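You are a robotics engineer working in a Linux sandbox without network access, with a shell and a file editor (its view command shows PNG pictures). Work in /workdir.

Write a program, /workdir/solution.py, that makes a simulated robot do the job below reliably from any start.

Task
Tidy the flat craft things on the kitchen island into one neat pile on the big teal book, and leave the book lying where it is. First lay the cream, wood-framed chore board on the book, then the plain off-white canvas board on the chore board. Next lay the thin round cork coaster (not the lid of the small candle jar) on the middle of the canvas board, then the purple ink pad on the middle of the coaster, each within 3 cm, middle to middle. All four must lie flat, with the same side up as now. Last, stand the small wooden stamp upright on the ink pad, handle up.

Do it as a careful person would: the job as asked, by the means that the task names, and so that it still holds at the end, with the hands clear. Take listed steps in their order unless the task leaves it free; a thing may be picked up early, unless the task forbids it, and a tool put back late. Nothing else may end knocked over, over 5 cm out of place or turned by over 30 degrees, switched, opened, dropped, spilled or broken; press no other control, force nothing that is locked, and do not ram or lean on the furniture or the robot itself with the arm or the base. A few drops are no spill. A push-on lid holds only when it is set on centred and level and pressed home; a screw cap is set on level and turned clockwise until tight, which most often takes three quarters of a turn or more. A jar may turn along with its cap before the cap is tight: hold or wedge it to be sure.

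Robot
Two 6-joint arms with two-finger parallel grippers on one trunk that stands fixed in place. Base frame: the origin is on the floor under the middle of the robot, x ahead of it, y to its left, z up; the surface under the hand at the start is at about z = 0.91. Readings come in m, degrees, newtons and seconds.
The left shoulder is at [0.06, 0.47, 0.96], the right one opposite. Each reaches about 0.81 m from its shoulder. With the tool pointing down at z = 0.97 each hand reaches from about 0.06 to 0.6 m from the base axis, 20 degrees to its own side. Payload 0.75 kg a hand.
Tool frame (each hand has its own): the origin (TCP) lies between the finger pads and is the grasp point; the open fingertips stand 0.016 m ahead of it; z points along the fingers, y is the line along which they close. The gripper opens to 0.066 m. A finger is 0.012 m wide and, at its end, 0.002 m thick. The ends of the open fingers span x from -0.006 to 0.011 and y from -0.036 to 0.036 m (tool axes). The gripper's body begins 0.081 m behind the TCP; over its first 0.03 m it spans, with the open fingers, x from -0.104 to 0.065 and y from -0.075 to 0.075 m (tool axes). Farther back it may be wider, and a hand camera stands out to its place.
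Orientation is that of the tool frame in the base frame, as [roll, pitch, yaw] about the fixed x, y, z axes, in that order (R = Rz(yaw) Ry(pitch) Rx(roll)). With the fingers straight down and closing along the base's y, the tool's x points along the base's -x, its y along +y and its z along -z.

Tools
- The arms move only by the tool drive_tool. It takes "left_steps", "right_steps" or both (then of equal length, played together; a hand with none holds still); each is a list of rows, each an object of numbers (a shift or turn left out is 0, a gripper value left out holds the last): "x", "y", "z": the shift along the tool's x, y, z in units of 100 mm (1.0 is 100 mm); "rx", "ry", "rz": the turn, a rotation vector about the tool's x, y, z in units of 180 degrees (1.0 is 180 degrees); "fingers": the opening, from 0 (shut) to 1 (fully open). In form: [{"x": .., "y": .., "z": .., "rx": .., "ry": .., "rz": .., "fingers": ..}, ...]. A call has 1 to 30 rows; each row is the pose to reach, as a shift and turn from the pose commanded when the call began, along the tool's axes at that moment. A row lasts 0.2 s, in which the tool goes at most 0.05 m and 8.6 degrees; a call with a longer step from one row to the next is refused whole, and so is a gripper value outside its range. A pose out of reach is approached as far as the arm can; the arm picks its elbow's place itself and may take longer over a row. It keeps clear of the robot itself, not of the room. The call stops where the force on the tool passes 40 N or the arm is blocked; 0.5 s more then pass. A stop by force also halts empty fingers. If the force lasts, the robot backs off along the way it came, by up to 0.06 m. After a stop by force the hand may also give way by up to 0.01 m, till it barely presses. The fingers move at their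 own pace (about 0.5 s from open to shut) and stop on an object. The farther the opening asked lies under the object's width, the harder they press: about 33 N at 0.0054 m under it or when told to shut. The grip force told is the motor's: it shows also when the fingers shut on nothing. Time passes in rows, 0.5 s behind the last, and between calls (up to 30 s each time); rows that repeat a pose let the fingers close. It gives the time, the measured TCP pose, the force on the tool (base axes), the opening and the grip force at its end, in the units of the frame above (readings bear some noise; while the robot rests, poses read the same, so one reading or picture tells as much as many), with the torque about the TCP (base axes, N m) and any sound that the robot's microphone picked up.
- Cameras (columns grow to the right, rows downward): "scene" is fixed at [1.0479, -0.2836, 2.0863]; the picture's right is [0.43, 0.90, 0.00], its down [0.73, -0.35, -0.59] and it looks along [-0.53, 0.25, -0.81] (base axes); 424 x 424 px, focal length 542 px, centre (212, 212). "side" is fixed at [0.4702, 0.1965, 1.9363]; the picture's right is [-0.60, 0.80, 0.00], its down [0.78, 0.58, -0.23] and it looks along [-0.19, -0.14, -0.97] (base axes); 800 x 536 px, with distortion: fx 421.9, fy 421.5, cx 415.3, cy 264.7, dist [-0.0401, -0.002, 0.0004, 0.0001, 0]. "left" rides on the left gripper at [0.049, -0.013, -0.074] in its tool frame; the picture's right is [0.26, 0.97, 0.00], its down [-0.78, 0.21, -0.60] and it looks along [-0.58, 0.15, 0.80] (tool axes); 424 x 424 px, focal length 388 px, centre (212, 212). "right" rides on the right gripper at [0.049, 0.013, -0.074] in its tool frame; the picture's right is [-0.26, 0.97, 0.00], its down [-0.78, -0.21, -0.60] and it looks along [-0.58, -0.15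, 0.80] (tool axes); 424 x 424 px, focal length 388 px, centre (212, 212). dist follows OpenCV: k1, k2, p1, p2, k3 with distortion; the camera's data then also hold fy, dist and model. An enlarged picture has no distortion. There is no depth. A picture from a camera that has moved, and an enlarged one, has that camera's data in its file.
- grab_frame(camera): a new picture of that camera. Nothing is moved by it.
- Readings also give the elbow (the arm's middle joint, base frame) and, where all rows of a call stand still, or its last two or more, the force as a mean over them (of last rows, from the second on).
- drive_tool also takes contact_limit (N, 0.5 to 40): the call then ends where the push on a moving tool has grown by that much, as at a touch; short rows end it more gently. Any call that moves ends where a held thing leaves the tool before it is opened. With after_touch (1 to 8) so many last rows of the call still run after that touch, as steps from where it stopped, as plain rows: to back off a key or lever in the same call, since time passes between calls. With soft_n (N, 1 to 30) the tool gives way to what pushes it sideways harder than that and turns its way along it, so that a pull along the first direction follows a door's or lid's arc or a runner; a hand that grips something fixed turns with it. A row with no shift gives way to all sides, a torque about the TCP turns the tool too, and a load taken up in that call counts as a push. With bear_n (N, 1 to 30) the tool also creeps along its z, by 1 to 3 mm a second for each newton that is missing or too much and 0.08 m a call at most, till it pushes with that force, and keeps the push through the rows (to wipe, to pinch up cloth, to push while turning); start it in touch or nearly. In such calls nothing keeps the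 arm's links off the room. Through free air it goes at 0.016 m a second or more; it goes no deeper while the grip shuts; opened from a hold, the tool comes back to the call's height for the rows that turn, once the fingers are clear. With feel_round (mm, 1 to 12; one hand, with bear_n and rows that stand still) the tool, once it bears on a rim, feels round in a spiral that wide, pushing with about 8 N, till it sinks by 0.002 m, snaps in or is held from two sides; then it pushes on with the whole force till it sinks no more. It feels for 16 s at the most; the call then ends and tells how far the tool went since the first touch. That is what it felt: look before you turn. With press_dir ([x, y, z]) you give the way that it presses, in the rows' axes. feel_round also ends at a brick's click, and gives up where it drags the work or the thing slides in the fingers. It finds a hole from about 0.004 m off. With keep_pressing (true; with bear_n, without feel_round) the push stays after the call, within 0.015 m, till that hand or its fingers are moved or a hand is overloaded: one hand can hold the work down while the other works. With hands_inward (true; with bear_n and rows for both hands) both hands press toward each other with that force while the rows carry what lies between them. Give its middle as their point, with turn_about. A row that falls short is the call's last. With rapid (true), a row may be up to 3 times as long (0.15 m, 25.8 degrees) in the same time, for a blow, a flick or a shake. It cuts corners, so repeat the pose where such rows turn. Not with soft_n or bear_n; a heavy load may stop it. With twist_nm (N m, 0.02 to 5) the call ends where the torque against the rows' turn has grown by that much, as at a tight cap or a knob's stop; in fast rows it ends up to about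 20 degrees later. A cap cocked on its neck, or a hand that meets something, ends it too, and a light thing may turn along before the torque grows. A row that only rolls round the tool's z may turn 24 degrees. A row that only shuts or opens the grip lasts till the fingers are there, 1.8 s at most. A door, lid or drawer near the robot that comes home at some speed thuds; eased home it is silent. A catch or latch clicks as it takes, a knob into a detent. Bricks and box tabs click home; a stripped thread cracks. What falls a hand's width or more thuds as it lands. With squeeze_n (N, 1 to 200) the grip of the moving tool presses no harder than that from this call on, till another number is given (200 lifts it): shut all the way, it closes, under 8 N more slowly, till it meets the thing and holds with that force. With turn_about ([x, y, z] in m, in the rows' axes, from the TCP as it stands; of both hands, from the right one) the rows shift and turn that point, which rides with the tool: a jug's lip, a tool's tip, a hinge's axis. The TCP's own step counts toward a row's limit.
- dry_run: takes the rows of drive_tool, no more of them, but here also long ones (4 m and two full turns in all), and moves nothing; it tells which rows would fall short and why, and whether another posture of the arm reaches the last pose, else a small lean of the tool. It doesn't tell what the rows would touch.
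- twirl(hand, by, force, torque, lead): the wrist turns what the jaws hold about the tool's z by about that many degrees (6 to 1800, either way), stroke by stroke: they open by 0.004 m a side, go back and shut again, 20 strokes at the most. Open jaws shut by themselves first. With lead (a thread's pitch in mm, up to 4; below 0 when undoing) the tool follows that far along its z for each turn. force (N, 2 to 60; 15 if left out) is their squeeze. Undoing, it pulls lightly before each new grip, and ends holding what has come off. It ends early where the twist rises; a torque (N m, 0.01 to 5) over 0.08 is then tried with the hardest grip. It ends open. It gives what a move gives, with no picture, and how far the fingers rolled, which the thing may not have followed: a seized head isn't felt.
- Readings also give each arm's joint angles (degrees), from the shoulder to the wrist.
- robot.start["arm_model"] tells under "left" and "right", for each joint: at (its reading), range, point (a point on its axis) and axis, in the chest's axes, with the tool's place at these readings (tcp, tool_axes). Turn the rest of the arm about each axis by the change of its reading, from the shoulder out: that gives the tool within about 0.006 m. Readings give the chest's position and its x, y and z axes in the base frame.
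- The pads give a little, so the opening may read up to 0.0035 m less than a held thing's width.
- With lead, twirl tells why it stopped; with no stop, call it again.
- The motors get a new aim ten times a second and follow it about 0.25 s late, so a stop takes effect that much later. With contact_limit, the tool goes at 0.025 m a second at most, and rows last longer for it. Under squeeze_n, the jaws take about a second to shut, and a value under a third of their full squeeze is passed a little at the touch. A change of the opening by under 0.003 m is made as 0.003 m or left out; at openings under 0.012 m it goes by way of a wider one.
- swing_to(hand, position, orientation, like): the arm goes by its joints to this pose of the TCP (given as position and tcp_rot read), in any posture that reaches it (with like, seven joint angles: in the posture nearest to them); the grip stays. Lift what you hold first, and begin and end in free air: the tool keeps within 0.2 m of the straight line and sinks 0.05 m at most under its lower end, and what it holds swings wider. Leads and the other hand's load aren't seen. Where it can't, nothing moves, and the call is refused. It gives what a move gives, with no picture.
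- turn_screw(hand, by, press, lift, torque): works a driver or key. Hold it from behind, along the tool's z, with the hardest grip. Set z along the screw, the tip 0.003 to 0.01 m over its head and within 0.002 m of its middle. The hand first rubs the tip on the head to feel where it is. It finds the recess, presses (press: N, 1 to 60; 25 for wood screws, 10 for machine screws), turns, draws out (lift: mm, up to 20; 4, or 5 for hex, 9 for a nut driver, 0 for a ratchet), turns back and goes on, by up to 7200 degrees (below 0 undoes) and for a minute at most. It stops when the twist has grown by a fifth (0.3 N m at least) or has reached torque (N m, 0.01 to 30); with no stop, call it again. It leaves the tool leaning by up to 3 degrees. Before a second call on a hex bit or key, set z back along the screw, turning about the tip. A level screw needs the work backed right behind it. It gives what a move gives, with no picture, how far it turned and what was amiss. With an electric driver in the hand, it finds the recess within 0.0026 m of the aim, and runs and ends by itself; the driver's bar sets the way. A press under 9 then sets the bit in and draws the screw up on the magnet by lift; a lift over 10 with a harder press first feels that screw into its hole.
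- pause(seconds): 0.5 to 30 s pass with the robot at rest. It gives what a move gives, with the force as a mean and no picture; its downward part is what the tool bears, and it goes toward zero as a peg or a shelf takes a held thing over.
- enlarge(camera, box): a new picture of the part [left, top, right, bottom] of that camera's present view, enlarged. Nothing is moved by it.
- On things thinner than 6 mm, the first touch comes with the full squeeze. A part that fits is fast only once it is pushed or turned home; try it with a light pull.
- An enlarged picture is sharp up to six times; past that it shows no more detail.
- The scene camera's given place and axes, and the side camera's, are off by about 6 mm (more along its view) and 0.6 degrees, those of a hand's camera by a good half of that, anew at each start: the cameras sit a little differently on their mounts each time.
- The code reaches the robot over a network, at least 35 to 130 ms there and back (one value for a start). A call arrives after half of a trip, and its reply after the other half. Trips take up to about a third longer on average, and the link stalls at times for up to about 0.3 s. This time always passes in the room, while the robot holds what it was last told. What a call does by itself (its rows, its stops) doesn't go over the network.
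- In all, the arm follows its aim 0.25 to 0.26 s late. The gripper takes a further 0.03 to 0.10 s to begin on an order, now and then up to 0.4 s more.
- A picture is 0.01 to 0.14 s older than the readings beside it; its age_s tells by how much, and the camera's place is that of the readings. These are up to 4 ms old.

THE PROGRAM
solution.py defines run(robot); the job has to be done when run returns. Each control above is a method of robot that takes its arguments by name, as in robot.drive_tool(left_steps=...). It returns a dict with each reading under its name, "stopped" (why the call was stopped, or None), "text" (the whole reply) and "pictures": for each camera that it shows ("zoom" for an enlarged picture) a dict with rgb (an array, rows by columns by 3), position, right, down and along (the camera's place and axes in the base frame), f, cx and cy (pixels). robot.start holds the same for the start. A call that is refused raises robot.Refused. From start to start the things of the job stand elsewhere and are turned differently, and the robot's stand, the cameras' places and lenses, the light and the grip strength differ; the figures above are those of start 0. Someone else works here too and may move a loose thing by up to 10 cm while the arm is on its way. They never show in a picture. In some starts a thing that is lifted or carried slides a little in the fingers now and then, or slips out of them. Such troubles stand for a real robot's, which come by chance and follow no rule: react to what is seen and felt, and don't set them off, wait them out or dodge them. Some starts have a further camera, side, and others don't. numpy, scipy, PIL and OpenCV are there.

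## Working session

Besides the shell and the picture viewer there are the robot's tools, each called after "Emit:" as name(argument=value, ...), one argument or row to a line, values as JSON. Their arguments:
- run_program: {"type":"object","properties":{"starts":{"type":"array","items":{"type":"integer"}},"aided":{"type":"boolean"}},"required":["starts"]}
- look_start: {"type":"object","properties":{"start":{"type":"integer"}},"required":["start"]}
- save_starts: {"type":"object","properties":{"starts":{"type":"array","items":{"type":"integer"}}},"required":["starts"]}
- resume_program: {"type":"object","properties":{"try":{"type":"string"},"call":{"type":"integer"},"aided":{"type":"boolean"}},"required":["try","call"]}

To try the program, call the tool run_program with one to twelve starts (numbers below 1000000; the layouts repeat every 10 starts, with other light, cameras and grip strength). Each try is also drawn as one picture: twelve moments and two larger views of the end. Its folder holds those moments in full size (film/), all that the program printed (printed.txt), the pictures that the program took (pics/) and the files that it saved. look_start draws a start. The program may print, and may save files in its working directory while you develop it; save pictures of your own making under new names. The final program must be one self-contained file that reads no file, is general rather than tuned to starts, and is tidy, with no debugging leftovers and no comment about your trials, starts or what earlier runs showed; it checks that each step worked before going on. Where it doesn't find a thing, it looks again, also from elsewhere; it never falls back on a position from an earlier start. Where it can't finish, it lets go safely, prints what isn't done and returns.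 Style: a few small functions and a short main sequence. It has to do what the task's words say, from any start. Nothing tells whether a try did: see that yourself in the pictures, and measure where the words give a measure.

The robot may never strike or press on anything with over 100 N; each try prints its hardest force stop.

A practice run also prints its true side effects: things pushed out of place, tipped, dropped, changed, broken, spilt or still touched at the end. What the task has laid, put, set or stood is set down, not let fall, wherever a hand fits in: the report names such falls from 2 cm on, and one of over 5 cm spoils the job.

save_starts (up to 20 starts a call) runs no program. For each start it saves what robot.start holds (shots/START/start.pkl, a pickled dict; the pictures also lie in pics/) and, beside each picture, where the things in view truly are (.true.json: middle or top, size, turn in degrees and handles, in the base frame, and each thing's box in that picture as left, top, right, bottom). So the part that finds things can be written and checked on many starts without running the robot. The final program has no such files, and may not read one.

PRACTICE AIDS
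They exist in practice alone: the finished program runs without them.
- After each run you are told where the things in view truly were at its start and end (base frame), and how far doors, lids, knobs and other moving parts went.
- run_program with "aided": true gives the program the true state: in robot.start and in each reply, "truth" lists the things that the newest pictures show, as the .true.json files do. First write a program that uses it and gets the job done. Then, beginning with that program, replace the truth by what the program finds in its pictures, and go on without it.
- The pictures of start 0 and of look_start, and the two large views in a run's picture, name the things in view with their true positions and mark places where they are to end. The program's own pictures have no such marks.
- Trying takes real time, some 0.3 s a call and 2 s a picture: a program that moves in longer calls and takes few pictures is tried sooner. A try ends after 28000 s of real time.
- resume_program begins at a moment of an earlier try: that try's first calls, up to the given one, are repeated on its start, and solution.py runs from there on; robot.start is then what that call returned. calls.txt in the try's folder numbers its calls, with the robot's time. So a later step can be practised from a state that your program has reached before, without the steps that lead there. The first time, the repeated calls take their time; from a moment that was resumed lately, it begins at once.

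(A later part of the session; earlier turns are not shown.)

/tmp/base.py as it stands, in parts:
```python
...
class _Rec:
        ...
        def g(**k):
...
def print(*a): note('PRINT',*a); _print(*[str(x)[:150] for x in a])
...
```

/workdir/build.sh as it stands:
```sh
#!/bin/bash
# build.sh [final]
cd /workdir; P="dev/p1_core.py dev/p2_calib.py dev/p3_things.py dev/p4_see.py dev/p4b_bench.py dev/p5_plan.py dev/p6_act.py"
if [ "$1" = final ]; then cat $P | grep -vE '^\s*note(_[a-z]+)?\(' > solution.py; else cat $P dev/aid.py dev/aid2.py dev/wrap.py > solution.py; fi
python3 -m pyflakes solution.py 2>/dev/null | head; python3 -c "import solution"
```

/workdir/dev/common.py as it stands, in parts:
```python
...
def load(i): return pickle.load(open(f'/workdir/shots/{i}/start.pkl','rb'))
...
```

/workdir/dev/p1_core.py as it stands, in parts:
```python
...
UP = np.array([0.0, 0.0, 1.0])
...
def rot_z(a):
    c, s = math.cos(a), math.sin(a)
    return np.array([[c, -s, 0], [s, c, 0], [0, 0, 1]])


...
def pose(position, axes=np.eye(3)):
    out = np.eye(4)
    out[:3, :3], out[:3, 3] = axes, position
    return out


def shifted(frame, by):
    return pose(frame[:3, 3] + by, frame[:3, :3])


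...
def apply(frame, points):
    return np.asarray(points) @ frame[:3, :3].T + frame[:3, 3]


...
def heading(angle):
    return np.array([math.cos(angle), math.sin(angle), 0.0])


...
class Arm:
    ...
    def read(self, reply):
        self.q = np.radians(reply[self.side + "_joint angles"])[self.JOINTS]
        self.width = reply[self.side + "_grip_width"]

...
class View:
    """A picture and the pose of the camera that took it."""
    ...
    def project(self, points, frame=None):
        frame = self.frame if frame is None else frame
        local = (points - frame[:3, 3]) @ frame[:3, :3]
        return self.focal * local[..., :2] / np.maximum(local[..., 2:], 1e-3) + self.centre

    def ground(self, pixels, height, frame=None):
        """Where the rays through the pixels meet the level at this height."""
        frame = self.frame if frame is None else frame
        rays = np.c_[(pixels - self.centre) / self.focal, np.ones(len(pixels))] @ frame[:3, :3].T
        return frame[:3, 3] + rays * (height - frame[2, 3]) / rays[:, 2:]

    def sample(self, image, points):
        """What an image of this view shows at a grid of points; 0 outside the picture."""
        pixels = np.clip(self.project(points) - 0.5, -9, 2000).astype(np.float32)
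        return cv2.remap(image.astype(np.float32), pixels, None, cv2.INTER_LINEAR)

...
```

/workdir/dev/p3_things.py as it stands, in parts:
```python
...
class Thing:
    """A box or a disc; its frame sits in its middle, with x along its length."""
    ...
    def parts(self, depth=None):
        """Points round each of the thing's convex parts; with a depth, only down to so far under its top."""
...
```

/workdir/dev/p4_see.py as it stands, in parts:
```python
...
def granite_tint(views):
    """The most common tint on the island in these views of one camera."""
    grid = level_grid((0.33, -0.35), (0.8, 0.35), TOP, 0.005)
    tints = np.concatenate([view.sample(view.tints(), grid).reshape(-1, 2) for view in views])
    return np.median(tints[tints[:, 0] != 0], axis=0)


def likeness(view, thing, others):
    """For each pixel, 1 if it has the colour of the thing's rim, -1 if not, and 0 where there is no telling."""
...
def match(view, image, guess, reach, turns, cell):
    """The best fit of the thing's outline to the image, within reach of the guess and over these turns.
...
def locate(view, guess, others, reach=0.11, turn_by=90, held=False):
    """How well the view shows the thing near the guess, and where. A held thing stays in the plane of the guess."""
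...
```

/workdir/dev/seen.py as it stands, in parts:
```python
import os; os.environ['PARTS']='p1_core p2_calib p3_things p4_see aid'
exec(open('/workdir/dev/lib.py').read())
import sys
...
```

View /tmp/s.png

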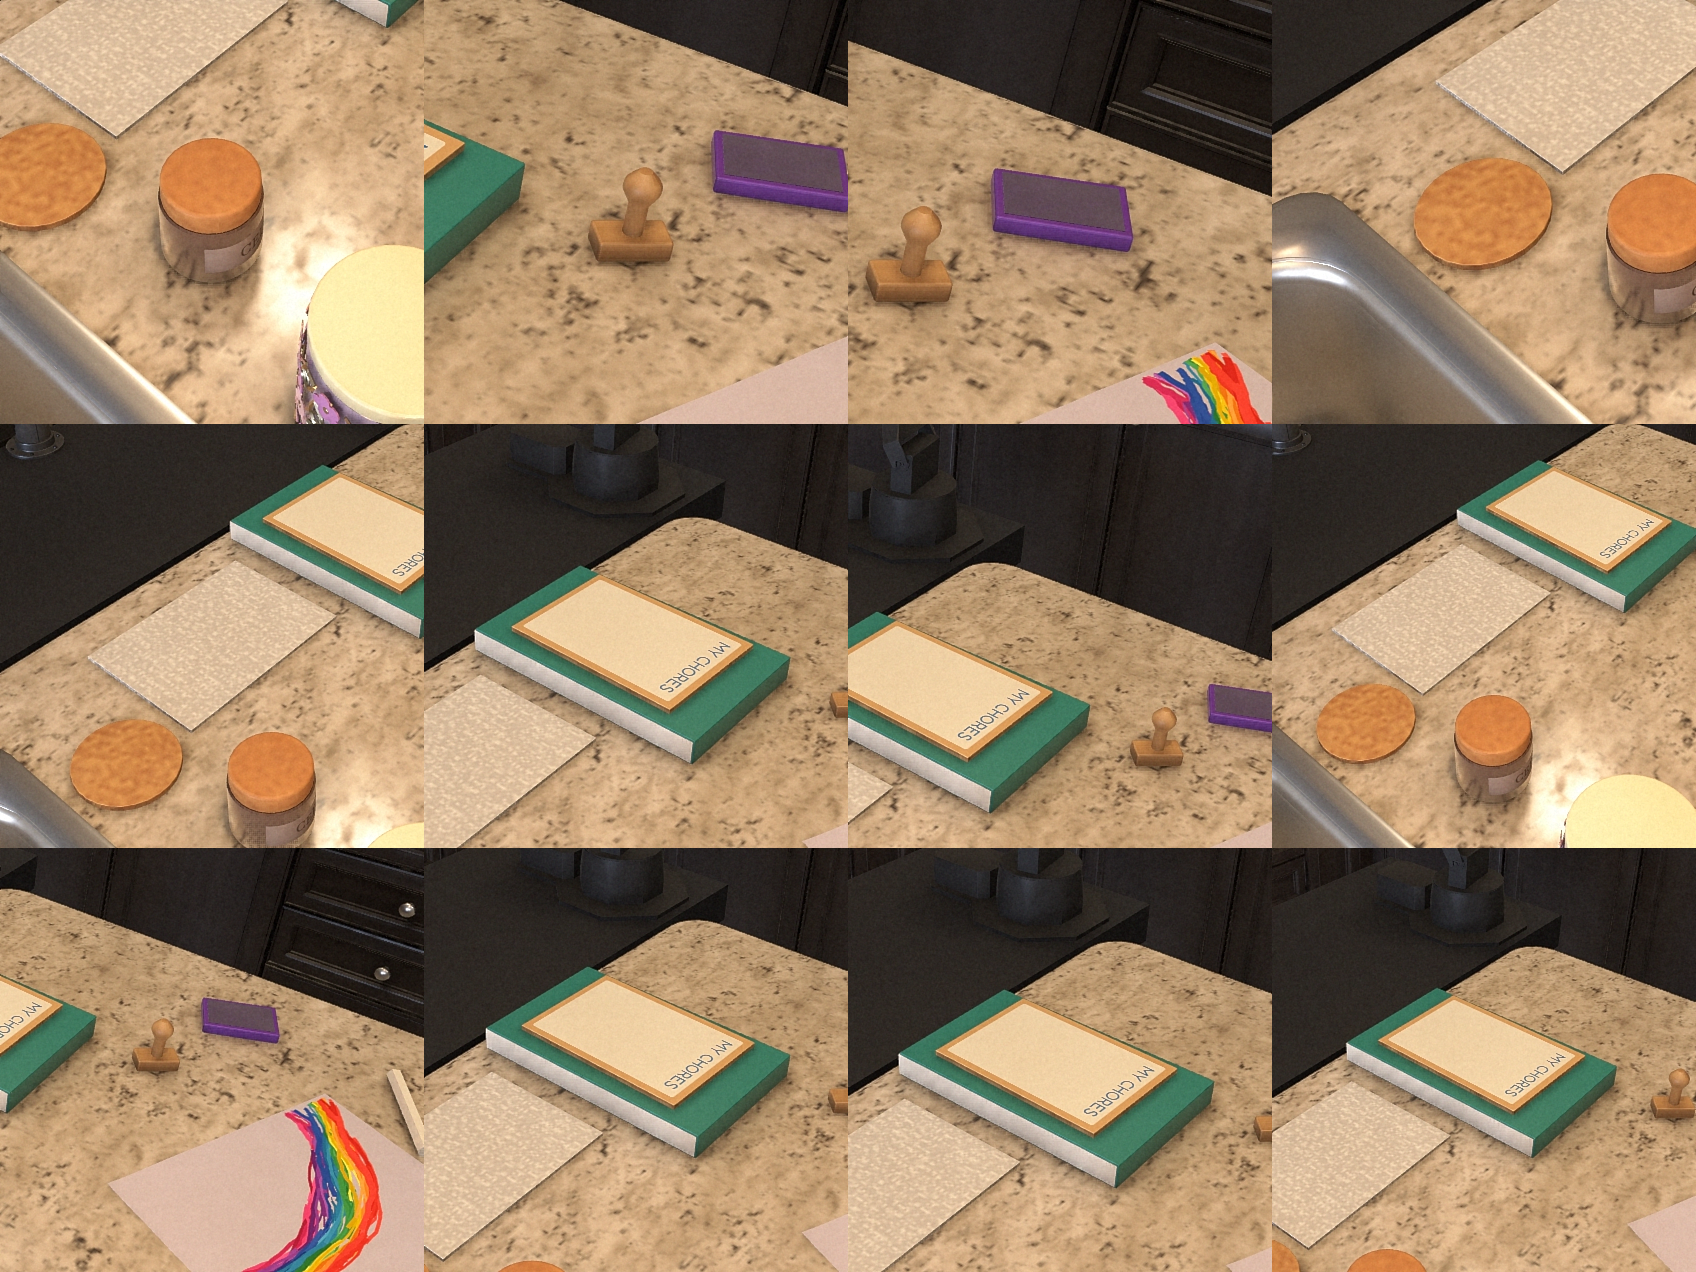

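```bash
cd /workdir; cat dev/lib.py; cat runs/018_start59/pics/144_zoom.json; ls runs; cat runs/018_start56/printed.txt; python3 - <<'E'
import cv2,numpy as np,glob
calls=[l.split() for l in open('runs/018_start56/calls.txt')]
print(' '.join(f'{c[0]}:{c[3][:2]}' for c in calls[110:230]))
fs=sorted(glob.glob('runs/018_start56/pics/*_zoom.png'))
print([f[-12:-9] for f in fs])
E
```

```text
import os,re,glob,pickle
_P=[p for p in os.environ.get('PARTS','p1_core p2_calib p3_things aid').split()]
exec('\n'.join(open(f'/workdir/dev/{p}.py').read() for p in _P))
def scene_corr(d):
    l=[x for x in open(d+'/notes.txt') if '] scene ' in x][0]; a,b=[eval(x) for x in re.findall(r'\[[^\]]*,[^\]]*\]',l)]
    return nudged(np.eye(4),np.r_[np.radians(a),b])
def frames(d,cam='zoom'):
    s,log=pickle.load(open(d+'/log.pkl','rb')); T={o['name']:o for o in s.get('truth',[])}
    for i,(n,k,r) in enumerate(log):
        for o in r.get('truth') or []: T[o['name']]=o
        if cam in (r.get('pictures') or {}): yield i,r['pictures'][cam],dict(T),{o['name'] for o in r.get('truth') or []}
{"position": [0.89, -0.6412, 1.5086], "right": [0.7573, 0.653, 0.0], "down": [0.3772, -0.4375, -0.8163], "along": [-0.533, 0.6182, -0.5777], "f": 985.0, "cx": 135.3, "cy": 220.4, "age_s": 0.076}002_start0
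003_start0
003_start3
003_start8
004_start3
004_start9
005_start1
005_start2
005_start6
005_start9
006_start1
006_start3
006_start6
006_start9
007_start10
007_start11
007_start12
007_start14
007_start15
007_start16
007_start17
007_start18
008_start12
009_start12
010_start12
011_start20
011_start22
011_start24
011_start28
012_start24
013_start24
014_start21
014_start23
014_start25
014_start26
014_start27
014_start29
014_start30
014_start32
014_start34
014_start38
015_start21
016_start31
016_start33
016_start35
016_start36
016_start37
016_start39
016_start40
016_start41
016_start42
016_start44
016_start48
016_start49
017_start30
017_start31
017_start32
017_start33
017_start34
017_start36
017_start37
017_start39
018_start50
018_start51
018_start52
018_start53
018_start54
018_start55
018_start56
018_start57
018_start58
018_start59
Looking again: the canvas board has moved.
Looking again: the canvas board has moved.
Looking again: the canvas board has moved.
Looking again: the canvas board has moved.
The pile stands.
111:en 112:sw 113:dr 114:en 115:dr 116:en 117:dr 118:dr 119:en 120:dr 121:dr 122:dr 123:sw 124:en 125:en 126:en 127:en 128:en 129:en 130:en 131:sw 132:dr 133:en 134:dr 135:dr 136:dr 137:en 138:dr 139:dr 140:dr 141:sw 142:en 143:en 144:en 145:en 146:en 147:en 148:en 149:sw 150:dr 151:en 152:dr 153:sw 154:en 155:en 156:en 157:en 158:en 159:en 160:en 161:sw 162:dr 163:en 164:dr 165:sw 166:en 167:en 168:en 169:en 170:en 171:en 172:en 173:sw 174:dr 175:en 176:dr 177:sw 178:en 179:en 180:en 181:en 182:en 183:en 184:en 185:sw 186:dr 187:en 188:dr 189:dr 190:en 191:dr 192:dr 193:en 194:dr 195:en 196:dr 197:dr 198:dr 199:sw 200:en 201:en 202:en 203:en 204:en 205:en 206:en 207:sw 208:dr 209:dr 210:dr 211:en 212:dr 213:en 214:dr 215:dr 216:dr 217:dr 218:dr 219:dr 220:en 221:dr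 222:dr 223:dr 224:dr 225:dr 226:dr 227:dr 228:dr 229:dr 230:dr
['003', '004', '005', '006', '007', '009', '010', '011', '012', '013', '014', '049', '050', '051', '052', '053', '054', '055', '056', '057', '058', '062', '065', '069', '071', '073', '079', '080', '081', '082', '083', '084', '085', '091', '093', '101', '122', '123', '124', '125', '126', '127', '128', '132', '134', '138', '143', '144', '145', '146', '147', '149', '150', '153', '158', '164', '165', '166', '167', '168', '169', '170', '173', '177', '178', '179', '180', '181', '182', '183', '186', '190', '191', '192', '193', '194', '195', '196', '200', '203', '204', '205', '206', '207', '208', '209', '213', '216', '219', '221', '227', '228', '229', '230', '231', '232', '233', '239', '241', '249', '263', '264', '265', '266', '267', '268', '269', '273', '276', '279', '281', '287', '288', '289', '290', '291', '292', '293', '296', '299', '303', '308', '309', '310', '311', '312', '313', '314', '320', '322', '335', '336', '352', '353', '354', '355', '356', '357', '358', '364', '366', '383', '384', '394', '395', '396', '397', '398', '399', '400', '406', '408', '423', '435', '436', '437', '438', '439', '440', '441']
```

View /workdir/runs/018_start56/film.png

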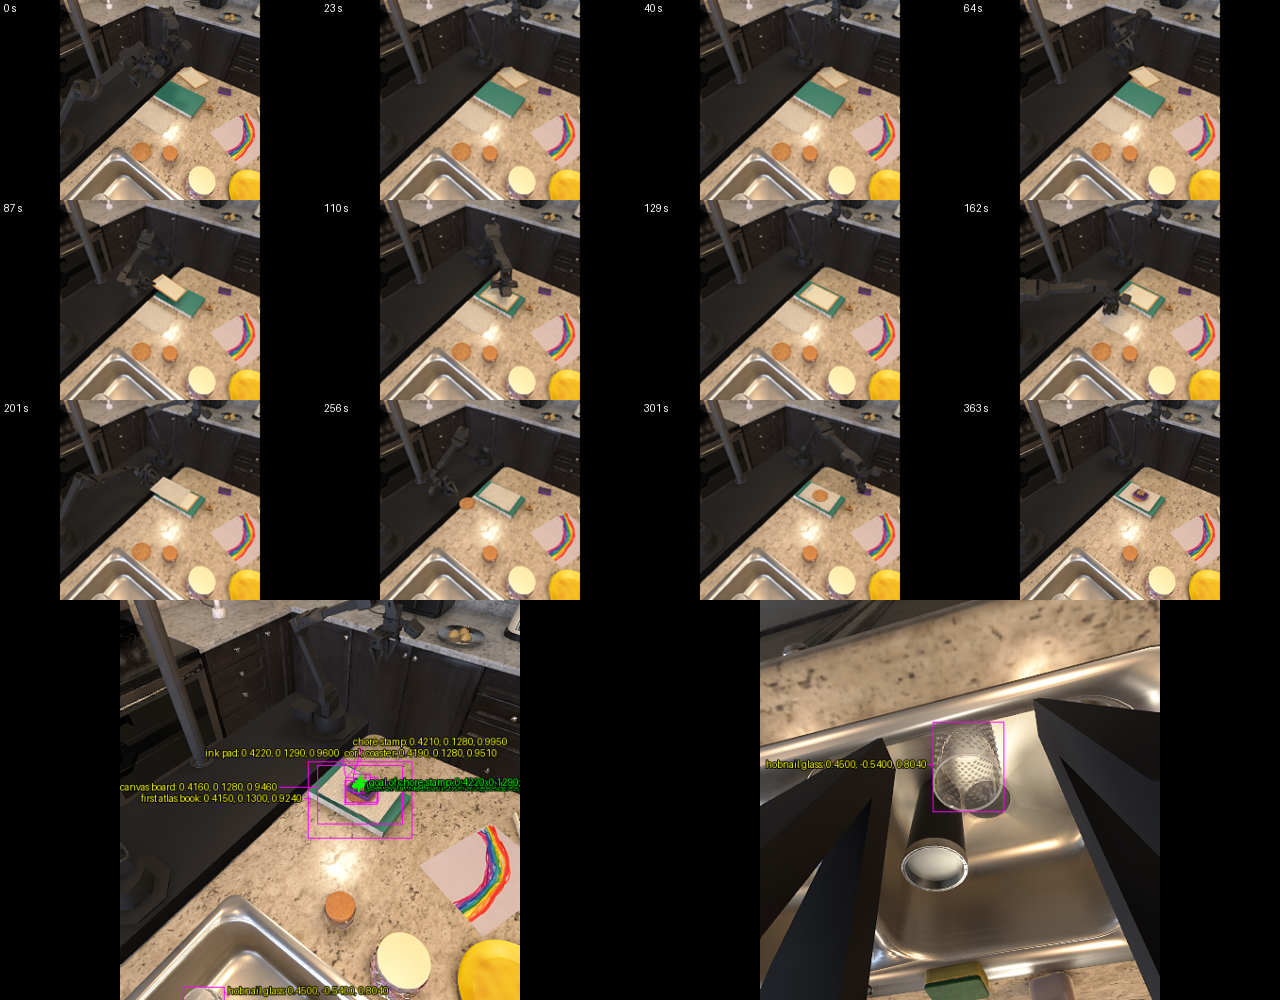

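```bash
cd /workdir; cat > dev/pic.py <<'E'
import os; os.environ['PARTS']='p1_core p2_calib p3_things p4_see aid'
exec(open('/workdir/dev/lib.py').read().replace("exec('\\n'.join(open(f'/workdir/dev/{p}.py').read() for p in _P))","exec('\\n'.join(open(f'/workdir/dev/{p}.py').read().split('_SEEN=[]')[0] for p in _P))"))
import json,sys
def pic(d,n,cam='zoom'):
    f=f'/workdir/runs/{d}/pics/{n:03d}_{cam}'; p=json.load(open(f+'.json')); p['rgb']=cv2.imread(f+'.png')[...,::-1].copy(); return p
def view(d,n):
    return View(pic(d,n),np.eye(4),granite_tint([View(pic(d,3))]))
def panel(v,g,others=(),**k):
    s,t=locate(v,g,others,**k)
    im=v.rgb.copy(); L=np.repeat(np.uint8(127+127*likeness(v,g,others))[...,None],3,-1)
    for t_,col in((g,(0,255,0)),(t,(255,0,0))):
        for part in t_.parts(): cv2.polylines(L,[cv2.convexHull(np.int32(v.project(part)))],True,col,1)
    cv2.putText(im,f"{g.name} {s:.2f}",(5,20),0,.6,(255,255,0)); return np.vstack([im,L])
def sheet(ps,f='/tmp/s.png'):
    im=np.hstack(ps); k=min(1,1700/im.shape[1]); cv2.imwrite(f,cv2.resize(im,None,fx=k,fy=k,interpolation=cv2.INTER_AREA)[...,::-1])
def T(n,x,y,z,yaw): return Thing(n,pose([x,y,z],rot_z(math.radians(yaw))))
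E
python3 - <<'E'
exec(open('/workdir/dev/pic.py').read())
ps=[]
b=T('book',.415,.03,.924,1)
v=view('018_start59',144); print(v.granite)
ps.append(panel(v,T('chore board',.413,.034,.941,-1),[b]))
b=T('book',.415,.13,.924,1); c=T('chore board',.415,.127,.941,0)
for n in (168,173,186):
    v=view('018_start56',n); ps.append(panel(v,T('canvas board',.372,-.069,.912,1),[b,c],turn_by=18))
sheet(ps)
E
```

```text
[ 0.45743936 -0.08469629]
```

View /tmp/s.png

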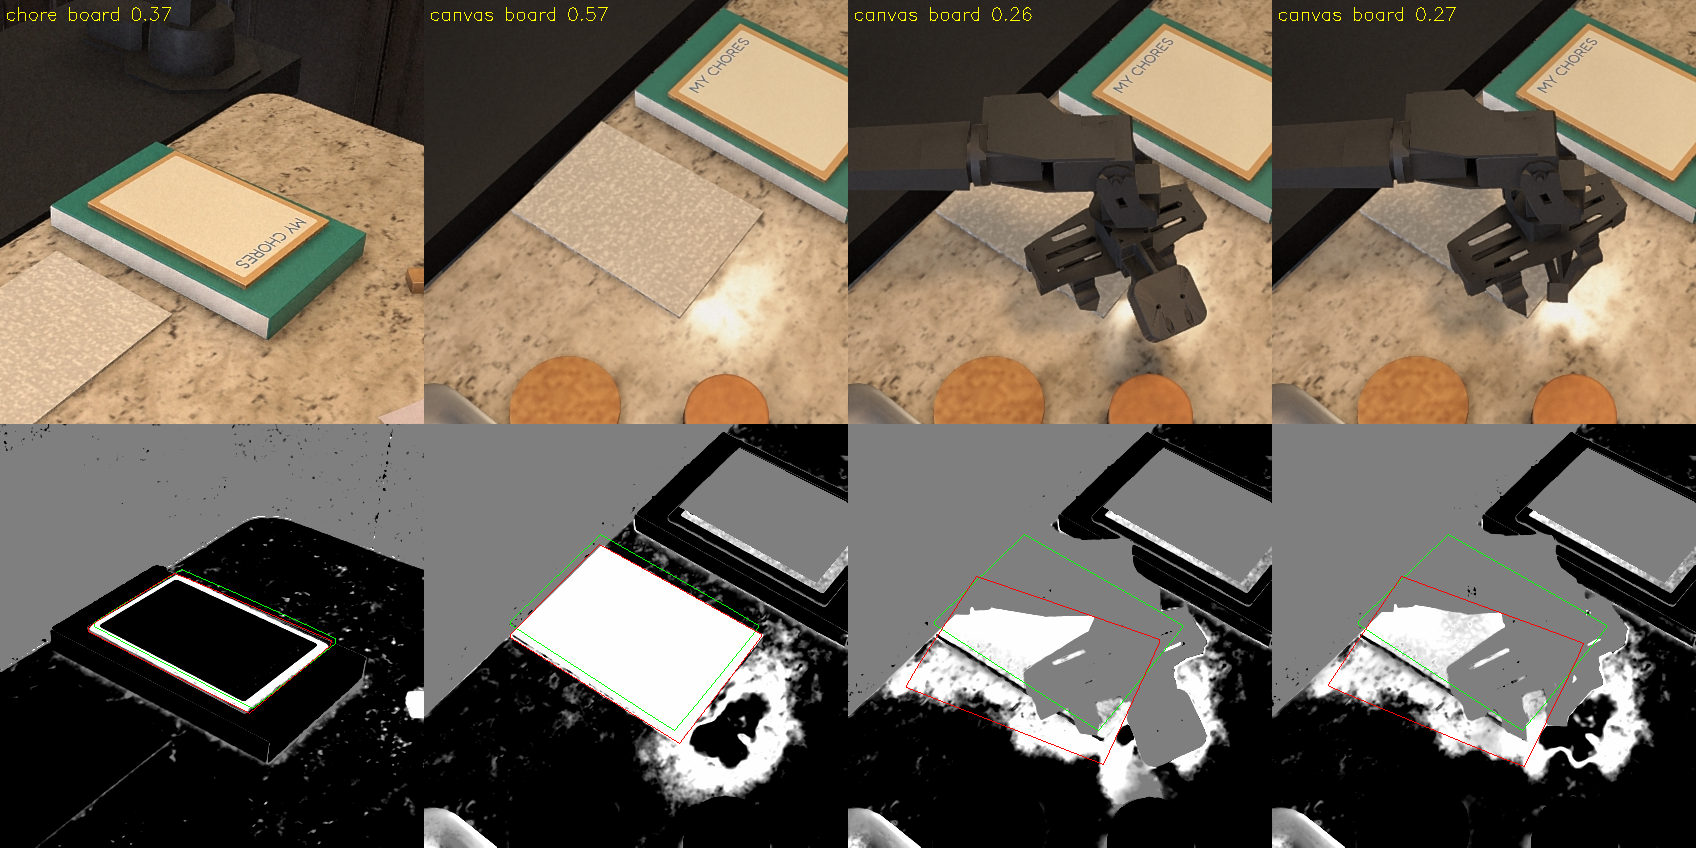

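```bash
cd /workdir; nproc; ls runs/*/seen.pkl | wc -l; python3 - <<'E'
exec(open('/workdir/dev/pic.py').read())
b=T('book',.415,.03,.924,1)
v=view('018_start59',144)
others=[b,T('canvas board',.39,-.19,.912,90),T('stamp',.624,.113,.939,41)]
print('score against the yaw error of the guess:',[(a,round(float(locate(v,T('chore board',.413,.034,.941,-1+a),others)[0]),2)) for a in np.arange(-3,3.1,.5)])
s,t=locate(v,T('chore board',.413,.034,.941,-1),others)
L=likeness(v,t,others)
for k in range(4):
    n=heading(k*math.pi/2); al=np.cross(UP,n)
    d=np.arange(-16,9)*.001
    P=np.array([[ (n+UP)*t.half+n*x+al*t.half*u for x in d] for u in np.linspace(-.7,.7,30)])
    print(k,np.round(v.sample(L,apply(t.frame,P)).mean(0)*9).astype(int))
E
```

```text
2
37
score against the yaw error of the guess: [(np.float64(-3.0), 0.37), (np.float64(-2.5), 0.41), (np.float64(-2.0), 0.45), (np.float64(-1.5), 0.37), (np.float64(-1.0), 0.38), (np.float64(-0.5), 0.39), (np.float64(0.0), 0.37), (np.float64(0.5), 0.41), (np.float64(1.0), 0.45), (np.float64(1.5), 0.37), (np.float64(2.0), 0.38), (np.float64(2.5), 0.39), (np.float64(3.0), 0.37)]
0 [-9 -9 -9 -9 -9 -9 -9 -9 -6  1  7  9  9  9  9  9  9  8  6  2 -3 -8 -9 -9
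 -9]
1 [-9 -9 -9 -8 -4  1  6  8  9  9  7  6  4  2  0 -4 -7 -9 -9 -9 -8 -8 -8 -8
 -8]
2 [-9 -9 -9 -9 -9 -9 -9 -8 -4  2  8  9  9  7  3 -2 -6 -8 -9 -9 -9 -9 -9 -9
 -9]
3 [-9 -9 -9 -9 -9 -9 -9 -9 -9 -6 -1  4  8  9  9  9  9  9  9  8  6  2  0 -2
 -5]
```

```bash
cd /workdir; cp solution.py dev/old/final_v1.py; ./build.sh
```

```text
(no output)
```

Emit:
run_program(
  starts=[59],
  aided=true,
)

```text
start 59: the program ran to its end; ended at 324 s after 341 calls; force stops 0; side effects: none; picture: runs/019_start59/film.png
truly, at the start (base frame, m): chore board middle [0.404, 0.263, 0.913], turned -106.0 degrees; first atlas book middle [0.415, 0.03, 0.924], turned -179.0 degrees; canvas board middle [0.39, -0.19, 0.912], turned 90.0 degrees; cork coaster middle [0.448, -0.356, 0.913], turned 84.0 degrees; ink pad middle [0.662, 0.242, 0.916], turned -154.0 degrees; chore stamp middle [0.624, 0.113, 0.939], turned 41.0 degrees; cork candle lid middle [0.58, -0.315, 0.968], turned 90.0 degrees; cedar candle middle [0.58, -0.315, 0.935], turned 115.0 degrees
truly, at the end (base frame, m): chore board middle [0.414, 0.034, 0.941], turned -90.0 degrees; first atlas book middle [0.415, 0.03, 0.924], turned -101.0 degrees; canvas board middle [0.418, 0.036, 0.946], turned 179.0 degrees; cork coaster middle [0.419, 0.035, 0.951], turned 106.0 degrees; ink pad middle [0.421, 0.035, 0.96], turned 180.0 degrees; chore stamp middle [0.421, 0.038, 0.995], turned 42.0 degrees; cork candle lid middle [0.58, -0.315, 0.968], turned 90.0 degrees; cedar candle middle [0.58, -0.315, 0.935], turned 115.0 degrees
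truly, parts that move: thermometer power key slides from 0 (shut) to 2 (open) mm: -0 at the start, -0 to -0 on the way, -0 at the end
The pile stands.
```

```bash
cd /workdir; sed -n 1,75p runs/019_start59/notes.txt | cut -c1-190; for n in 117 118 119 120 121 122 123 127 129 133 138 139 140 142 143 144 145 146 147 148 149 150 181; do python3 -c "
import json,numpy as np
p=json.load(open('runs/018_start59/pics/%03d_zoom.json'%$n)); r=np.array(p['along'])+(212-p['cx'])/p['f']*np.array(p['right'])+(212-p['cy'])/p['f']*np.array(p['down']); P=np.array(p['position']); print($n,p['f'],(P+r*(.941-P[2])/r[2]).round(3))"; done
```

```text
[7]       check book 0.43 [0.415, 0.026, 0.924] 0  vs truth [0, -4, 0] -1 tilt 90
[8]       check chore board 0.69 [0.404, 0.249, 0.913] -16  vs truth [0, -14, 0] 0 tilt 0
[9]       check canvas board 0.68 [0.389, -0.2, 0.912] -89  vs truth [-1, -10, 0] 1 tilt 0
[10]       check coaster 0.83 [0.449, -0.365, 0.913] 0  vs truth [1, -9, 0] 0 tilt 0
[11]       check ink pad 0.65 [0.662, 0.227, 0.916] 25  vs truth [0, -15, 0] -1 tilt 0
[12]       check stamp 0.76 [0.625, 0.1, 0.939] 38  vs truth [1, -13, 0] -3 tilt 0
[13]       check candle 0.61 [0.584, -0.325, 0.944] 0  vs truth [4, -10, 0] 0 tilt 0
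[26] speckles left [80, 33, 80, 74]
[39] speckles right [80, 57, 80, 80]
[42]       check candle 0.66 [0.578, -0.322, 0.944] 0  vs truth [-2, -7, 0] 0 tilt 0
[43]       check stamp 0.75 [0.624, 0.107, 0.939] 38  vs truth [0, -6, 0] -3 tilt 0
[44]       check ink pad 0.67 [0.663, 0.234, 0.916] 24  vs truth [1, -8, 0] -2 tilt 0
[45]       check coaster 0.84 [0.442, -0.36, 0.913] 0  vs truth [-6, -4, 0] 0 tilt 0
[46]       check canvas board 0.7 [0.384, -0.192, 0.912] -91  vs truth [-6, -2, 0] -1 tilt 0
[47]       check chore board 0.73 [0.404, 0.259, 0.913] -16  vs truth [0, -4, 0] 0 tilt 0
[48]       check book 0.51 [0.411, 0.031, 0.924] -1  vs truth [-4, 1, 0] -2 tilt 90
[51] left [0.26, -0.15, 0.14, 1.41, -1.36, 2.33] [-0.0023, -0.0001, 0.0031] [-0.2077, -0.093, -0.0708]
[51] right [-0.09, 0.37, -0.37, -2.12, 2.34, -0.7] [0.0001, 0.0008, -0.0017] [0.1251, 0.0554, 0.0331]
[51] scene [0.1312, 0.6755, 0.3413] [-0.0089, -0.0028, 0.0019]
[51] front [0.012, 0.256] cpu 9
[51] STATE chore board [-0.007, 0.228, -0.028] -15
[51] Push chore board left [0.3258, 0.2312] 0.0431 [0.0, 0.0, -1.0] cpu 9
[54]       glance scene chore board 0.74 [0.404, 0.259, 0.913] -16  vs guess [0, 0, 0] 0 vs truth [0, -4, 0] 0 tilt 0
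[56]       glance scene chore board 0.73 [0.404, 0.259, 0.913] -16  vs guess [0, 0, 0] 0 vs truth [0, -4, 0] 0 tilt 0
[57]    pressed  tip [0.5069, 0.2999, 0.9103] miss [0.0031, 0.003, 0.0013] F [22.8, -6.1, 4.3] w 0.0429
[58]    slid     tip [0.4288, 0.2713, 0.9099] miss [0.0031, 0.0023, 0.0009] F [17.7, -7.6, 2.4] w 0.0429
[59]       glance scene chore board 0.55 [0.323, 0.234, 0.913] -16  vs guess [-3, 3, 0] 0 vs truth [-2, -1, 0] -2 tilt 0
[64]       check candle 0.64 [0.578, -0.322, 0.944] 0  vs truth [-2, -7, 0] 0 tilt 0
[65]       check stamp 0.82 [0.624, 0.107, 0.939] 41  vs truth [0, -6, 0] 0 tilt 0
[66]       check ink pad 0.71 [0.663, 0.234, 0.916] 24  vs truth [1, -8, 0] -2 tilt 0
[67]       check coaster 0.87 [0.442, -0.36, 0.913] 0  vs truth [-6, -4, 0] 0 tilt 0
[68]       check canvas board 0.77 [0.384, -0.193, 0.912] -91  vs truth [-6, -3, 0] -1 tilt 0
[69]       check chore board 0.64 [0.324, 0.233, 0.913] -16  vs truth [-1, -2, 0] -2 tilt 0
[70]       check book 0.56 [0.411, 0.031, 0.924] -1  vs truth [-4, 1, 0] -2 tilt 90
[70] STATE chore board [-0.0872, 0.2022, -0.028] -15
[70] CARRY chore board left [0.0, 15.0, 8.0] 0.016 cpu 11
[74]       glance scene chore board 0.62 [0.323, 0.233, 0.913] -16  vs guess [-1, 0, 0] 0 vs truth [-2, -2, 0] -2 tilt 0
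[76]       glance scene chore board 0.63 [0.324, 0.233, 0.913] -16  vs guess [0, 0, 0] 0 vs truth [-1, -2, 0] -2 tilt 0
[78]    at grasp tip [0.252, 0.2338, 0.9122] miss [0.0002, 0.0006, -0.0007] F [-3.1, -4.8, 4.0] w 0.0299
[79]    gripped  tip [0.2524, 0.2334, 0.9136] miss [0.0006, 0.0002, 0.0005] F [-3.1, -2.3, 6.2] w 0.0079
[80]    lifted   tip [0.2531, 0.2335, 0.9821] miss [-0.0005, -0.0002, -0.001] F [2.5, 2.7, -12.3] w 0.0053
[82]    hover    tip [0.2659, 0.0143, 0.982] miss [0.0004, -0.0005, -0.0011] F [-0.4, 22.0, 0.7] w 0.0053
[83]       glance scene book 0.42 [0.413, 0.033, 0.924] -1  vs guess [2, 2, 0] 0 vs truth [-2, 3, 0] -2 tilt 90
[86]    landed   tip [0.2659, 0.0156, 0.9664] miss [0.0004, 0.0008, -0.0007] F [1.7, 21.1, 2.7] w 0.0053
[94]    away     tip [0.2073, -0.0007, 0.9895] miss [-0.0004, 0.0001, -0.0026] F [0.9, 3.2, -9.1] w 0.0658
[97]       check candle 0.64 [0.578, -0.322, 0.944] 0  vs truth [-2, -7, 0] 0 tilt 0
[98]       check stamp 0.82 [0.624, 0.107, 0.939] 41  vs truth [0, -6, 0] 0 tilt 0
[99]       check ink pad 0.71 [0.663, 0.234, 0.916] 24  vs truth [1, -8, 0] -2 tilt 0
[100]       check coaster 0.87 [0.442, -0.36, 0.913] 0  vs truth [-6, -4, 0] 0 tilt 0
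[101]       check canvas board 0.76 [0.384, -0.193, 0.912] -91  vs truth [-6, -3, 0] -1 tilt 0
[102]       check chore board 0.68 [0.341, 0.039, 0.941] 0  vs truth [-5, 0, 0] -1 tilt 0
[103]       check book 0.41 [0.413, 0.035, 0.924] -2  vs truth [-2, 5, 0] -3 tilt 90
[103] STATE chore board [-0.0725, 0.0044, 0.0] 2
[103] Drag chore board left [0.413, 0.035] 0.0 [0.1412, -0.2169, -0.9659] cpu 12
[106]       glance scene chore board 0.7 [0.341, 0.04, 0.941] 0  vs guess [0, 1, 0] 0 vs truth [-5, 1, 0] -1 tilt 0
[109]       glance scene chore board 0.66 [0.341, 0.04, 0.941] 0  vs guess [0, 0, 0] 0 vs truth [-5, 1, 0] -1 tilt 0
[110]    pressed  tip [0.3622, 0.0395, 0.9454] miss [0.0005, -0.0006, 0.0071] F [6.4, -9.9, 18.6] w 0.0
[111]    slid     tip [0.4325, 0.0328, 0.9454] miss [-0.0016, -0.002, 0.007] F [-17.8, 17.5, -2.3] w 0.0
[112]       glance scene chore board 0.51 [0.412, 0.034, 0.941] -1  vs guess [-1, -1, 0] -1 vs truth [-2, 0, 0] -1 tilt 0
[117]       check candle 0.64 [0.578, -0.322, 0.944] 0  vs truth [-2, -7, 0] 0 tilt 0
[118]       check stamp 0.82 [0.624, 0.107, 0.939] 41  vs truth [0, -6, 0] 0 tilt 0
[119]       check ink pad 0.7 [0.663, 0.234, 0.916] 24  vs truth [1, -8, 0] -2 tilt 0
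[120]       check coaster 0.87 [0.442, -0.36, 0.913] 0  vs truth [-6, -4, 0] 0 tilt 0
[121]       check canvas board 0.76 [0.384, -0.193, 0.912] -91  vs truth [-6, -3, 0] -1 tilt 0
[122]       check chore board 0.49 [0.412, 0.032, 0.941] 0  vs truth [-2, -2, 0] 0 tilt 0
[123]       check book 0.57 [0.411, 0.031, 0.924] -1  vs truth [-4, 1, 0] -2 tilt 90
[123] STATE canvas board [-0.028, -0.225, -0.034] 89
[123] Push canvas board right [0.2902, -0.1806] 0.0402 [0.0, -0.0, -1.0] cpu 14
[126]       glance scene canvas board 0.58 [0.384, -0.19, 0.912] -91  vs guess [0, 3, 0] 0 vs truth [-6, 0, 0] -1 tilt 0
[128]       glance scene canvas board 0.5 [0.384, -0.19, 0.912] -91  vs guess [0, 0, 0] 0 vs truth [-6, 0, 0] -1 tilt 0
[129]    pressed  tip [0.4664, -0.2006, 0.9092] miss [0.002, -0.0006, 0.0002] F [21.3, 11.9, 2.2] w 0.04
[130]    slid     tip [0.3726, -0.1905, 0.9098] miss [0.0019, 0.0, 0.0008] F [16.4, 11.7, 2.6] w 0.04
[131]       glance scene canvas board 0.44 [0.285, -0.182, 0.912] -92  vs guess [-5, -1, 0] -1 vs truth [-6, 1, 0] -1 tilt 0
[136]       check candle 0.65 [0.578, -0.322, 0.944] 0  vs truth [-2, -7, 0] 0 tilt 0
[137]       check stamp 0.82 [0.624, 0.107, 0.939] 41  vs truth [0, -6, 0] 0 tilt 0
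117 1019.9 [ 0.582 -0.323  0.941]
118 1594.5 [0.625 0.097 0.941]
119 1622.1 [0.672 0.188 0.941]
120 1058.1 [ 0.47  -0.379  0.941]
121 862.4 [ 0.411 -0.223  0.941]
122 1022.0 [0.339 0.031 0.941]
123 843.0 [0.432 0.009 0.941]
127 1034.0 [0.335 0.047 0.941]
129 1033.3 [0.336 0.047 0.941]
133 985.0 [0.415 0.028 0.941]
138 1019.9 [ 0.582 -0.323  0.941]
139 1594.5 [0.625 0.097 0.941]
140 1622.1 [0.672 0.188 0.941]
142 1058.1 [ 0.47  -0.379  0.941]
143 862.4 [ 0.411 -0.223  0.941]
144 985.0 [0.415 0.028 0.941]
145 1000.1 [0.464 0.186 0.941]
146 758.5 [ 0.474 -0.222  0.941]
147 895.4 [0.678 0.107 0.941]
148 949.4 [ 0.439 -0.012  0.941]
149 985.0 [0.415 0.028 0.941]
150 843.5 [0.429 0.008 0.941]
181 1256.0 [0.512 0.369 0.941]
```

```bash
cd /workdir; python3 - <<'E'
exec(open('/workdir/dev/pic.py').read())
S=pickle.load(open('runs/019_start59/seen.pkl','rb'))
b=T('book',.411,.031,.924,-1)
v=View(pic('018_start59',144),S['mount'],S['granite']['scene'])
others=[b,T('canvas board',.384,-.193,.912,90),T('stamp',.624,.107,.939,41)]
R=np.random.default_rng(0); n=0
for k in range(40):
    g=T('chore board',.412+R.uniform(-.003,.003),.033+R.uniform(-.003,.003),.941,R.uniform(-3,3))
    im=likeness(v,g,others)
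    s,t=match(v,im,g,.11,range(-90,91,6),.003)
    print(round(float(s),2),(1000*(t.centre-g.centre)).round()[:2],'final',round(float(locate(v,g,others)[0]),2),end=' | ' if k%3<2 else '\n')
E
```

```text
0.35 [-3.  0.] final 0.49 | 0.34 [ 0. -3.] final 0.47 | 0.28 [-3.  0.] final 0.49
0.34 [-6. -3.] final 0.48 | 0.27 [-3.  3.] final 0.49 | 0.28 [0. 0.] final 0.48
0.35 [0. 0.] final 0.48 | 0.24 [0. 0.] final 0.5 | 0.36 [-3.  0.] final 0.48
0.23 [-6.  0.] final 0.49 | 0.37 [-3.  0.] final 0.5 | 0.37 [-3.  0.] final 0.49
0.34 [-3. -3.] final 0.47 | 0.35 [0. 0.] final 0.46 | 0.34 [-3.  0.] final 0.47
0.22 [-6.  3.] final 0.5 | 0.3 [ 0. -3.] final 0.48 | 0.36 [ 0. -3.] final 0.49
0.3 [0. 3.] final 0.46 | 0.33 [-3.  0.] final 0.48 | 0.32 [-3.  3.] final 0.5
0.26 [-3.  0.] final 0.49 | 0.36 [ 0. -3.] final 0.47 | 0.33 [0. 0.] final 0.47
0.27 [-3.  0.] final 0.47 | 0.33 [-3.  0.] final 0.48 | 0.29 [-6.  0.] final 0.49
0.3 [-3.  0.] final 0.48 | 0.26 [-3. -3.] final 0.48 | 0.26 [-6.  3.] final 0.48
0.34 [-6. -3.] final 0.47 | 0.34 [-3. -3.] final 0.46 | 0.35 [ 0. -3.] final 0.46
0.37 [-3.  0.] final 0.49 | 0.37 [-3. -3.] final 0.49 | 0.35 [-3.  0.] final 0.47
0.23 [0. 0.] final 0.5 | 0.33 [ 0. -3.] final 0.47 | 0.35 [-3.  0.] final 0.46
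0.36 [ 0. -3.] final 0.49 | 
```

```bash
cd /workdir; python3 - <<'E'
import json,glob
for d in ('018_start59','019_start59'):
    print(d)
    fs=sorted(glob.glob(f'runs/{d}/pics/*_zoom.json'))
    print(' | '.join('%s %d %d %d'%(f[-13:-10],*(json.load(open(f))[k] for k in('f','cx','cy'))) for f in fs[:58]))
E
sed -n 95,130p runs/018_start59/calls.txt | tr '\n' ';'
```

```text
018_start59
003 499 124 188 | 004 1004 5 260 | 005 763 252 96 | 006 895 -113 152 | 007 853 148 207 | 008 1175 -5 300 | 010 867 302 108 | 011 1061 429 -69 | 012 1638 -433 182 | 013 1606 -278 142 | 014 1006 249 -110 | 049 1015 242 -100 | 050 1601 -278 148 | 051 1636 -432 192 | 052 1054 424 -72 | 053 862 300 110 | 054 1169 -1 308 | 055 847 148 210 | 056 1000 7 267 | 057 758 250 96 | 058 895 -113 156 | 062 1161 0 303 | 065 1157 -9 298 | 069 1178 60 321 | 075 1019 250 -96 | 076 1594 -273 142 | 077 1622 -427 181 | 078 1058 429 -69 | 079 862 304 109 | 080 1179 70 323 | 081 843 144 206 | 086 1178 72 321 | 088 1178 72 321 | 100 843 144 206 | 117 1019 250 -96 | 118 1594 -273 142 | 119 1622 -427 181 | 120 1058 429 -69 | 121 862 304 109 | 122 1022 191 250 | 123 843 144 206 | 127 1034 183 258 | 129 1033 182 258 | 133 985 135 220 | 138 1019 250 -96 | 139 1594 -273 142 | 140 1622 -427 181 | 142 1058 429 -69 | 143 862 304 109 | 144 985 135 220 | 145 1000 7 267 | 146 758 250 96 | 147 895 -113 156 | 148 949 143 194 | 149 985 135 220 | 150 843 147 207 | 181 1256 -194 343
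019_start59
003 499 124 188 | 004 1004 5 260 | 005 763 252 96 | 006 895 -113 152 | 007 853 148 207 | 009 1175 -5 300 | 010 867 302 108 | 011 1061 429 -69 | 012 1638 -433 182 | 013 1606 -278 142 | 014 1006 249 -110 | 049 1017 246 -103 | 050 1606 -274 136 | 051 1639 -427 178 | 052 1058 428 -77 | 053 866 302 103 | 054 1175 0 295 | 055 851 149 202 | 056 1004 9 257 | 057 761 252 91 | 058 897 -114 149 | 062 1182 -6 300 | 064 1182 -6 300 | 067 1195 73 316 | 073 1022 250 -97 | 074 1615 -280 142 | 075 1648 -437 182 | 077 1065 430 -70 | 078 873 301 108 | 079 1199 74 319 | 080 856 149 205 | 085 1197 74 318 | 087 1197 74 318 | 096 856 149 205 | 112 1022 250 -97 | 113 1615 -280 142 | 114 1648 -437 182 | 115 1065 430 -70 | 117 872 301 108 | 118 1039 197 248 | 119 856 149 205 | 122 1040 187 248 | 126 1041 186 249 | 129 1001 134 219 | 135 1022 250 -97 | 136 1615 -280 142 | 137 1648 -437 182 | 138 1065 430 -70 | 139 872 301 108 | 140 1001 135 219 | 141 858 146 206 | 145 872 301 108 | 147 874 300 109 | 151 931 365 147 | 156 1022 250 -97 | 157 1615 -280 142 | 158 1648 -437 182 | 159 1065 430 -70
95 88.7 s drive_tool;96 89.4 s drive_tool;97 91.0 s drive_tool;98 92.2 s drive_tool;99 93.9 s drive_tool;100 96.8 s swing_to;101 96.8 s enlarge;102 96.9 s enlarge;103 97.1 s enlarge;104 97.2 s enlarge;105 97.3 s enlarge;106 97.6 s enlarge;107 97.8 s enlarge;108 100.1 s swing_to;109 101.5 s drive_tool;110 101.6 s enlarge;111 102.6 s drive_tool;112 102.7 s enlarge;113 104.1 s drive_tool;114 106.0 s drive_tool;115 106.1 s enlarge;116 107.2 s drive_tool;117 108.2 s drive_tool;118 109.5 s drive_tool;119 111.5 s swing_to;120 111.5 s enlarge;121 111.6 s enlarge;122 111.8 s enlarge;123 111.9 s enlarge;124 112.0 s enlarge;125 112.2 s enlarge;126 112.5 s enlarge;127 112.5 s enlarge;128 112.6 s enlarge;129 113.2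 s enlarge;130 113.4 s enlarge;
```

```bash
cd /workdir; python3 - <<'E'
exec(open('/workdir/dev/pic.py').read())
S=pickle.load(open('runs/019_start59/seen.pkl','rb'))
for dz in (.015,.01,.005,0,-.005,-.01,-.015,-.02):
    v=View(pic('018_start59',144),S['mount'],S['granite']['scene'])
    px=v.project(np.array([[.412,.033,.941]]))
    v.frame=shifted(v.frame,dz*UP); c=v.ground(px,.941)[0]
    others=[T('book',c[0],c[1],.924,-1)]
    out=[]
    for a in (-1,0,1):
        g=T('chore board',c[0],c[1],.941,a); im=likeness(v,g,others)
        s,t=match(v,im,g,.11,range(-90,91,6),.003)
        out+=[round(float(s),2),(1000*(t.centre-g.centre)).round()[:2],round(float(locate(v,g,others)[0]),2)]
    print(dz,out)
E
grep -h "\] scene " runs/01[4679]_*/notes.txt | cut -c1-80 | head -40
```

```text
0.015 [0.39, array([-3.,  0.]), 0.64, 0.34, array([-3.,  0.]), 0.66, 0.28, array([-3.,  0.]), 0.67]
0.01 [0.41, array([-3.,  0.]), 0.61, 0.34, array([-3.,  0.]), 0.63, 0.3, array([-3.,  0.]), 0.63]
0.005 [0.4, array([-3.,  0.]), 0.55, 0.32, array([-3.,  0.]), 0.55, 0.29, array([-3.,  0.]), 0.58]
0 [0.36, array([-3.,  0.]), 0.46, 0.28, array([-3.,  0.]), 0.45, 0.26, array([-3.,  0.]), 0.48]
-0.005 [0.3, array([-3.,  0.]), 0.33, 0.22, array([-3.,  0.]), 0.41, 0.22, array([-3.,  0.]), 0.36]
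-0.01 [0.22, array([-3.,  0.]), 0.19, 0.14, array([-3.,  0.]), 0.29, 0.15, array([-3.,  0.]), 0.2]
-0.015 [0.13, array([-3.,  0.]), 0.05, 0.06, array([-3.,  0.]), 0.16, 0.08, array([-3.,  0.]), 0.06]
-0.02 [0.04, array([-3.,  0.]), -0.04, -0.01, array([-6.,  3.]), 0.03, 0.0, array([-3.,  0.]), -0.03]
[51] scene [0.171, 0.1421, -0.0792] [0.0011, -0.0039, 0.0047]
[51] scene [-0.0272, 0.0594, 0.1422] [0.0005, 0.0, 0.001]
[51] scene [-0.2562, -0.5998, -0.5586] [-0.0029, 0.0001, -0.0015]
[51] scene [0.4978, 0.0983, 0.0624] [-0.0002, -0.0047, 0.0014]
[51] scene [-0.0892, -0.0105, -0.5755] [-0.0018, -0.0001, 0.0024]
[51] scene [0.3326, -0.0552, 0.379] [-0.0083, -0.0026, 0.011]
[51] scene [0.3384, 0.4163, 0.2197] [0.0064, -0.0012, 0.0089]
[51] scene [0.3041, -0.0924, 0.0879] [-0.0027, -0.0014, -0.0025]
[51] scene [0.5351, -0.0829, -0.1095] [0.0049, -0.0003, -0.0094]
[51] scene [-0.164, -0.4617, -0.271] [-0.0004, 0.0005, -0.007]
[51] scene [-0.2764, 0.079, 0.0941] [0.0003, -0.0002, -0.0026]
[51] scene [0.1576, 0.023, -0.3718] [0.0015, -0.0016, 0.001]
[53] scene [0.5372, -0.1274, -0.3018] [-0.0014, -0.0013, 0.0012]
[51] scene [0.1279, -0.2229, -0.2953] [-0.0026, 0.0014, 0.0139]
[51] scene [-0.4802, 0.2629, -0.0841] [0.0023, 0.0014, -0.0047]
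[51] scene [0.1092, 0.2186, 0.775] [-0.0085, -0.0002, 0.001]
[52] scene [-0.052, 0.0078, 0.1402] [0.002, -0.01, 0.0089]
[51] scene [0.4245, -0.2019, 0.1215] [-0.0029, -0.0062, -0.0063]
[51] scene [0.3169, -0.5942, 0.3017] [-0.0041, -0.0014, -0.0064]
[51] scene [-0.0743, -0.3866, -0.4562] [0.0012, 0.0004, -0.0043]
[51] scene [-0.0804, 0.2434, -0.583] [0.0016, 0.0005, 0.0009]
[51] scene [0.1483, 0.1557, 0.2983] [-0.0016, 0.0002, -0.0028]
[51] scene [0.4183, 0.4839, 0.1899] [0.0067, -0.0009, 0.0062]
[51] scene [-0.2768, 0.0497, 0.076] [0.0006, 0.0002, -0.0037]
[51] scene [0.2995, -0.1162, 0.0579] [-0.0025, -0.0012, -0.0019]
[51] scene [0.151, 0.0137, -0.3759] [0.0014, -0.0017, 0.0008]
[51] scene [0.5414, -0.0927, -0.0879] [0.0048, -0.0001, -0.0093]
[51] scene [0.1338, -0.2135, -0.3274] [-0.0026, 0.0016, 0.014]
[51] scene [-0.4901, 0.2643, -0.0692] [0.0023, 0.0012, -0.0047]
[51] scene [0.1022, 0.2113, 0.7941] [-0.0085, -0.0003, 0.0002]
[51] scene [0.1312, 0.6755, 0.3413] [-0.0089, -0.0028, 0.0019]
```

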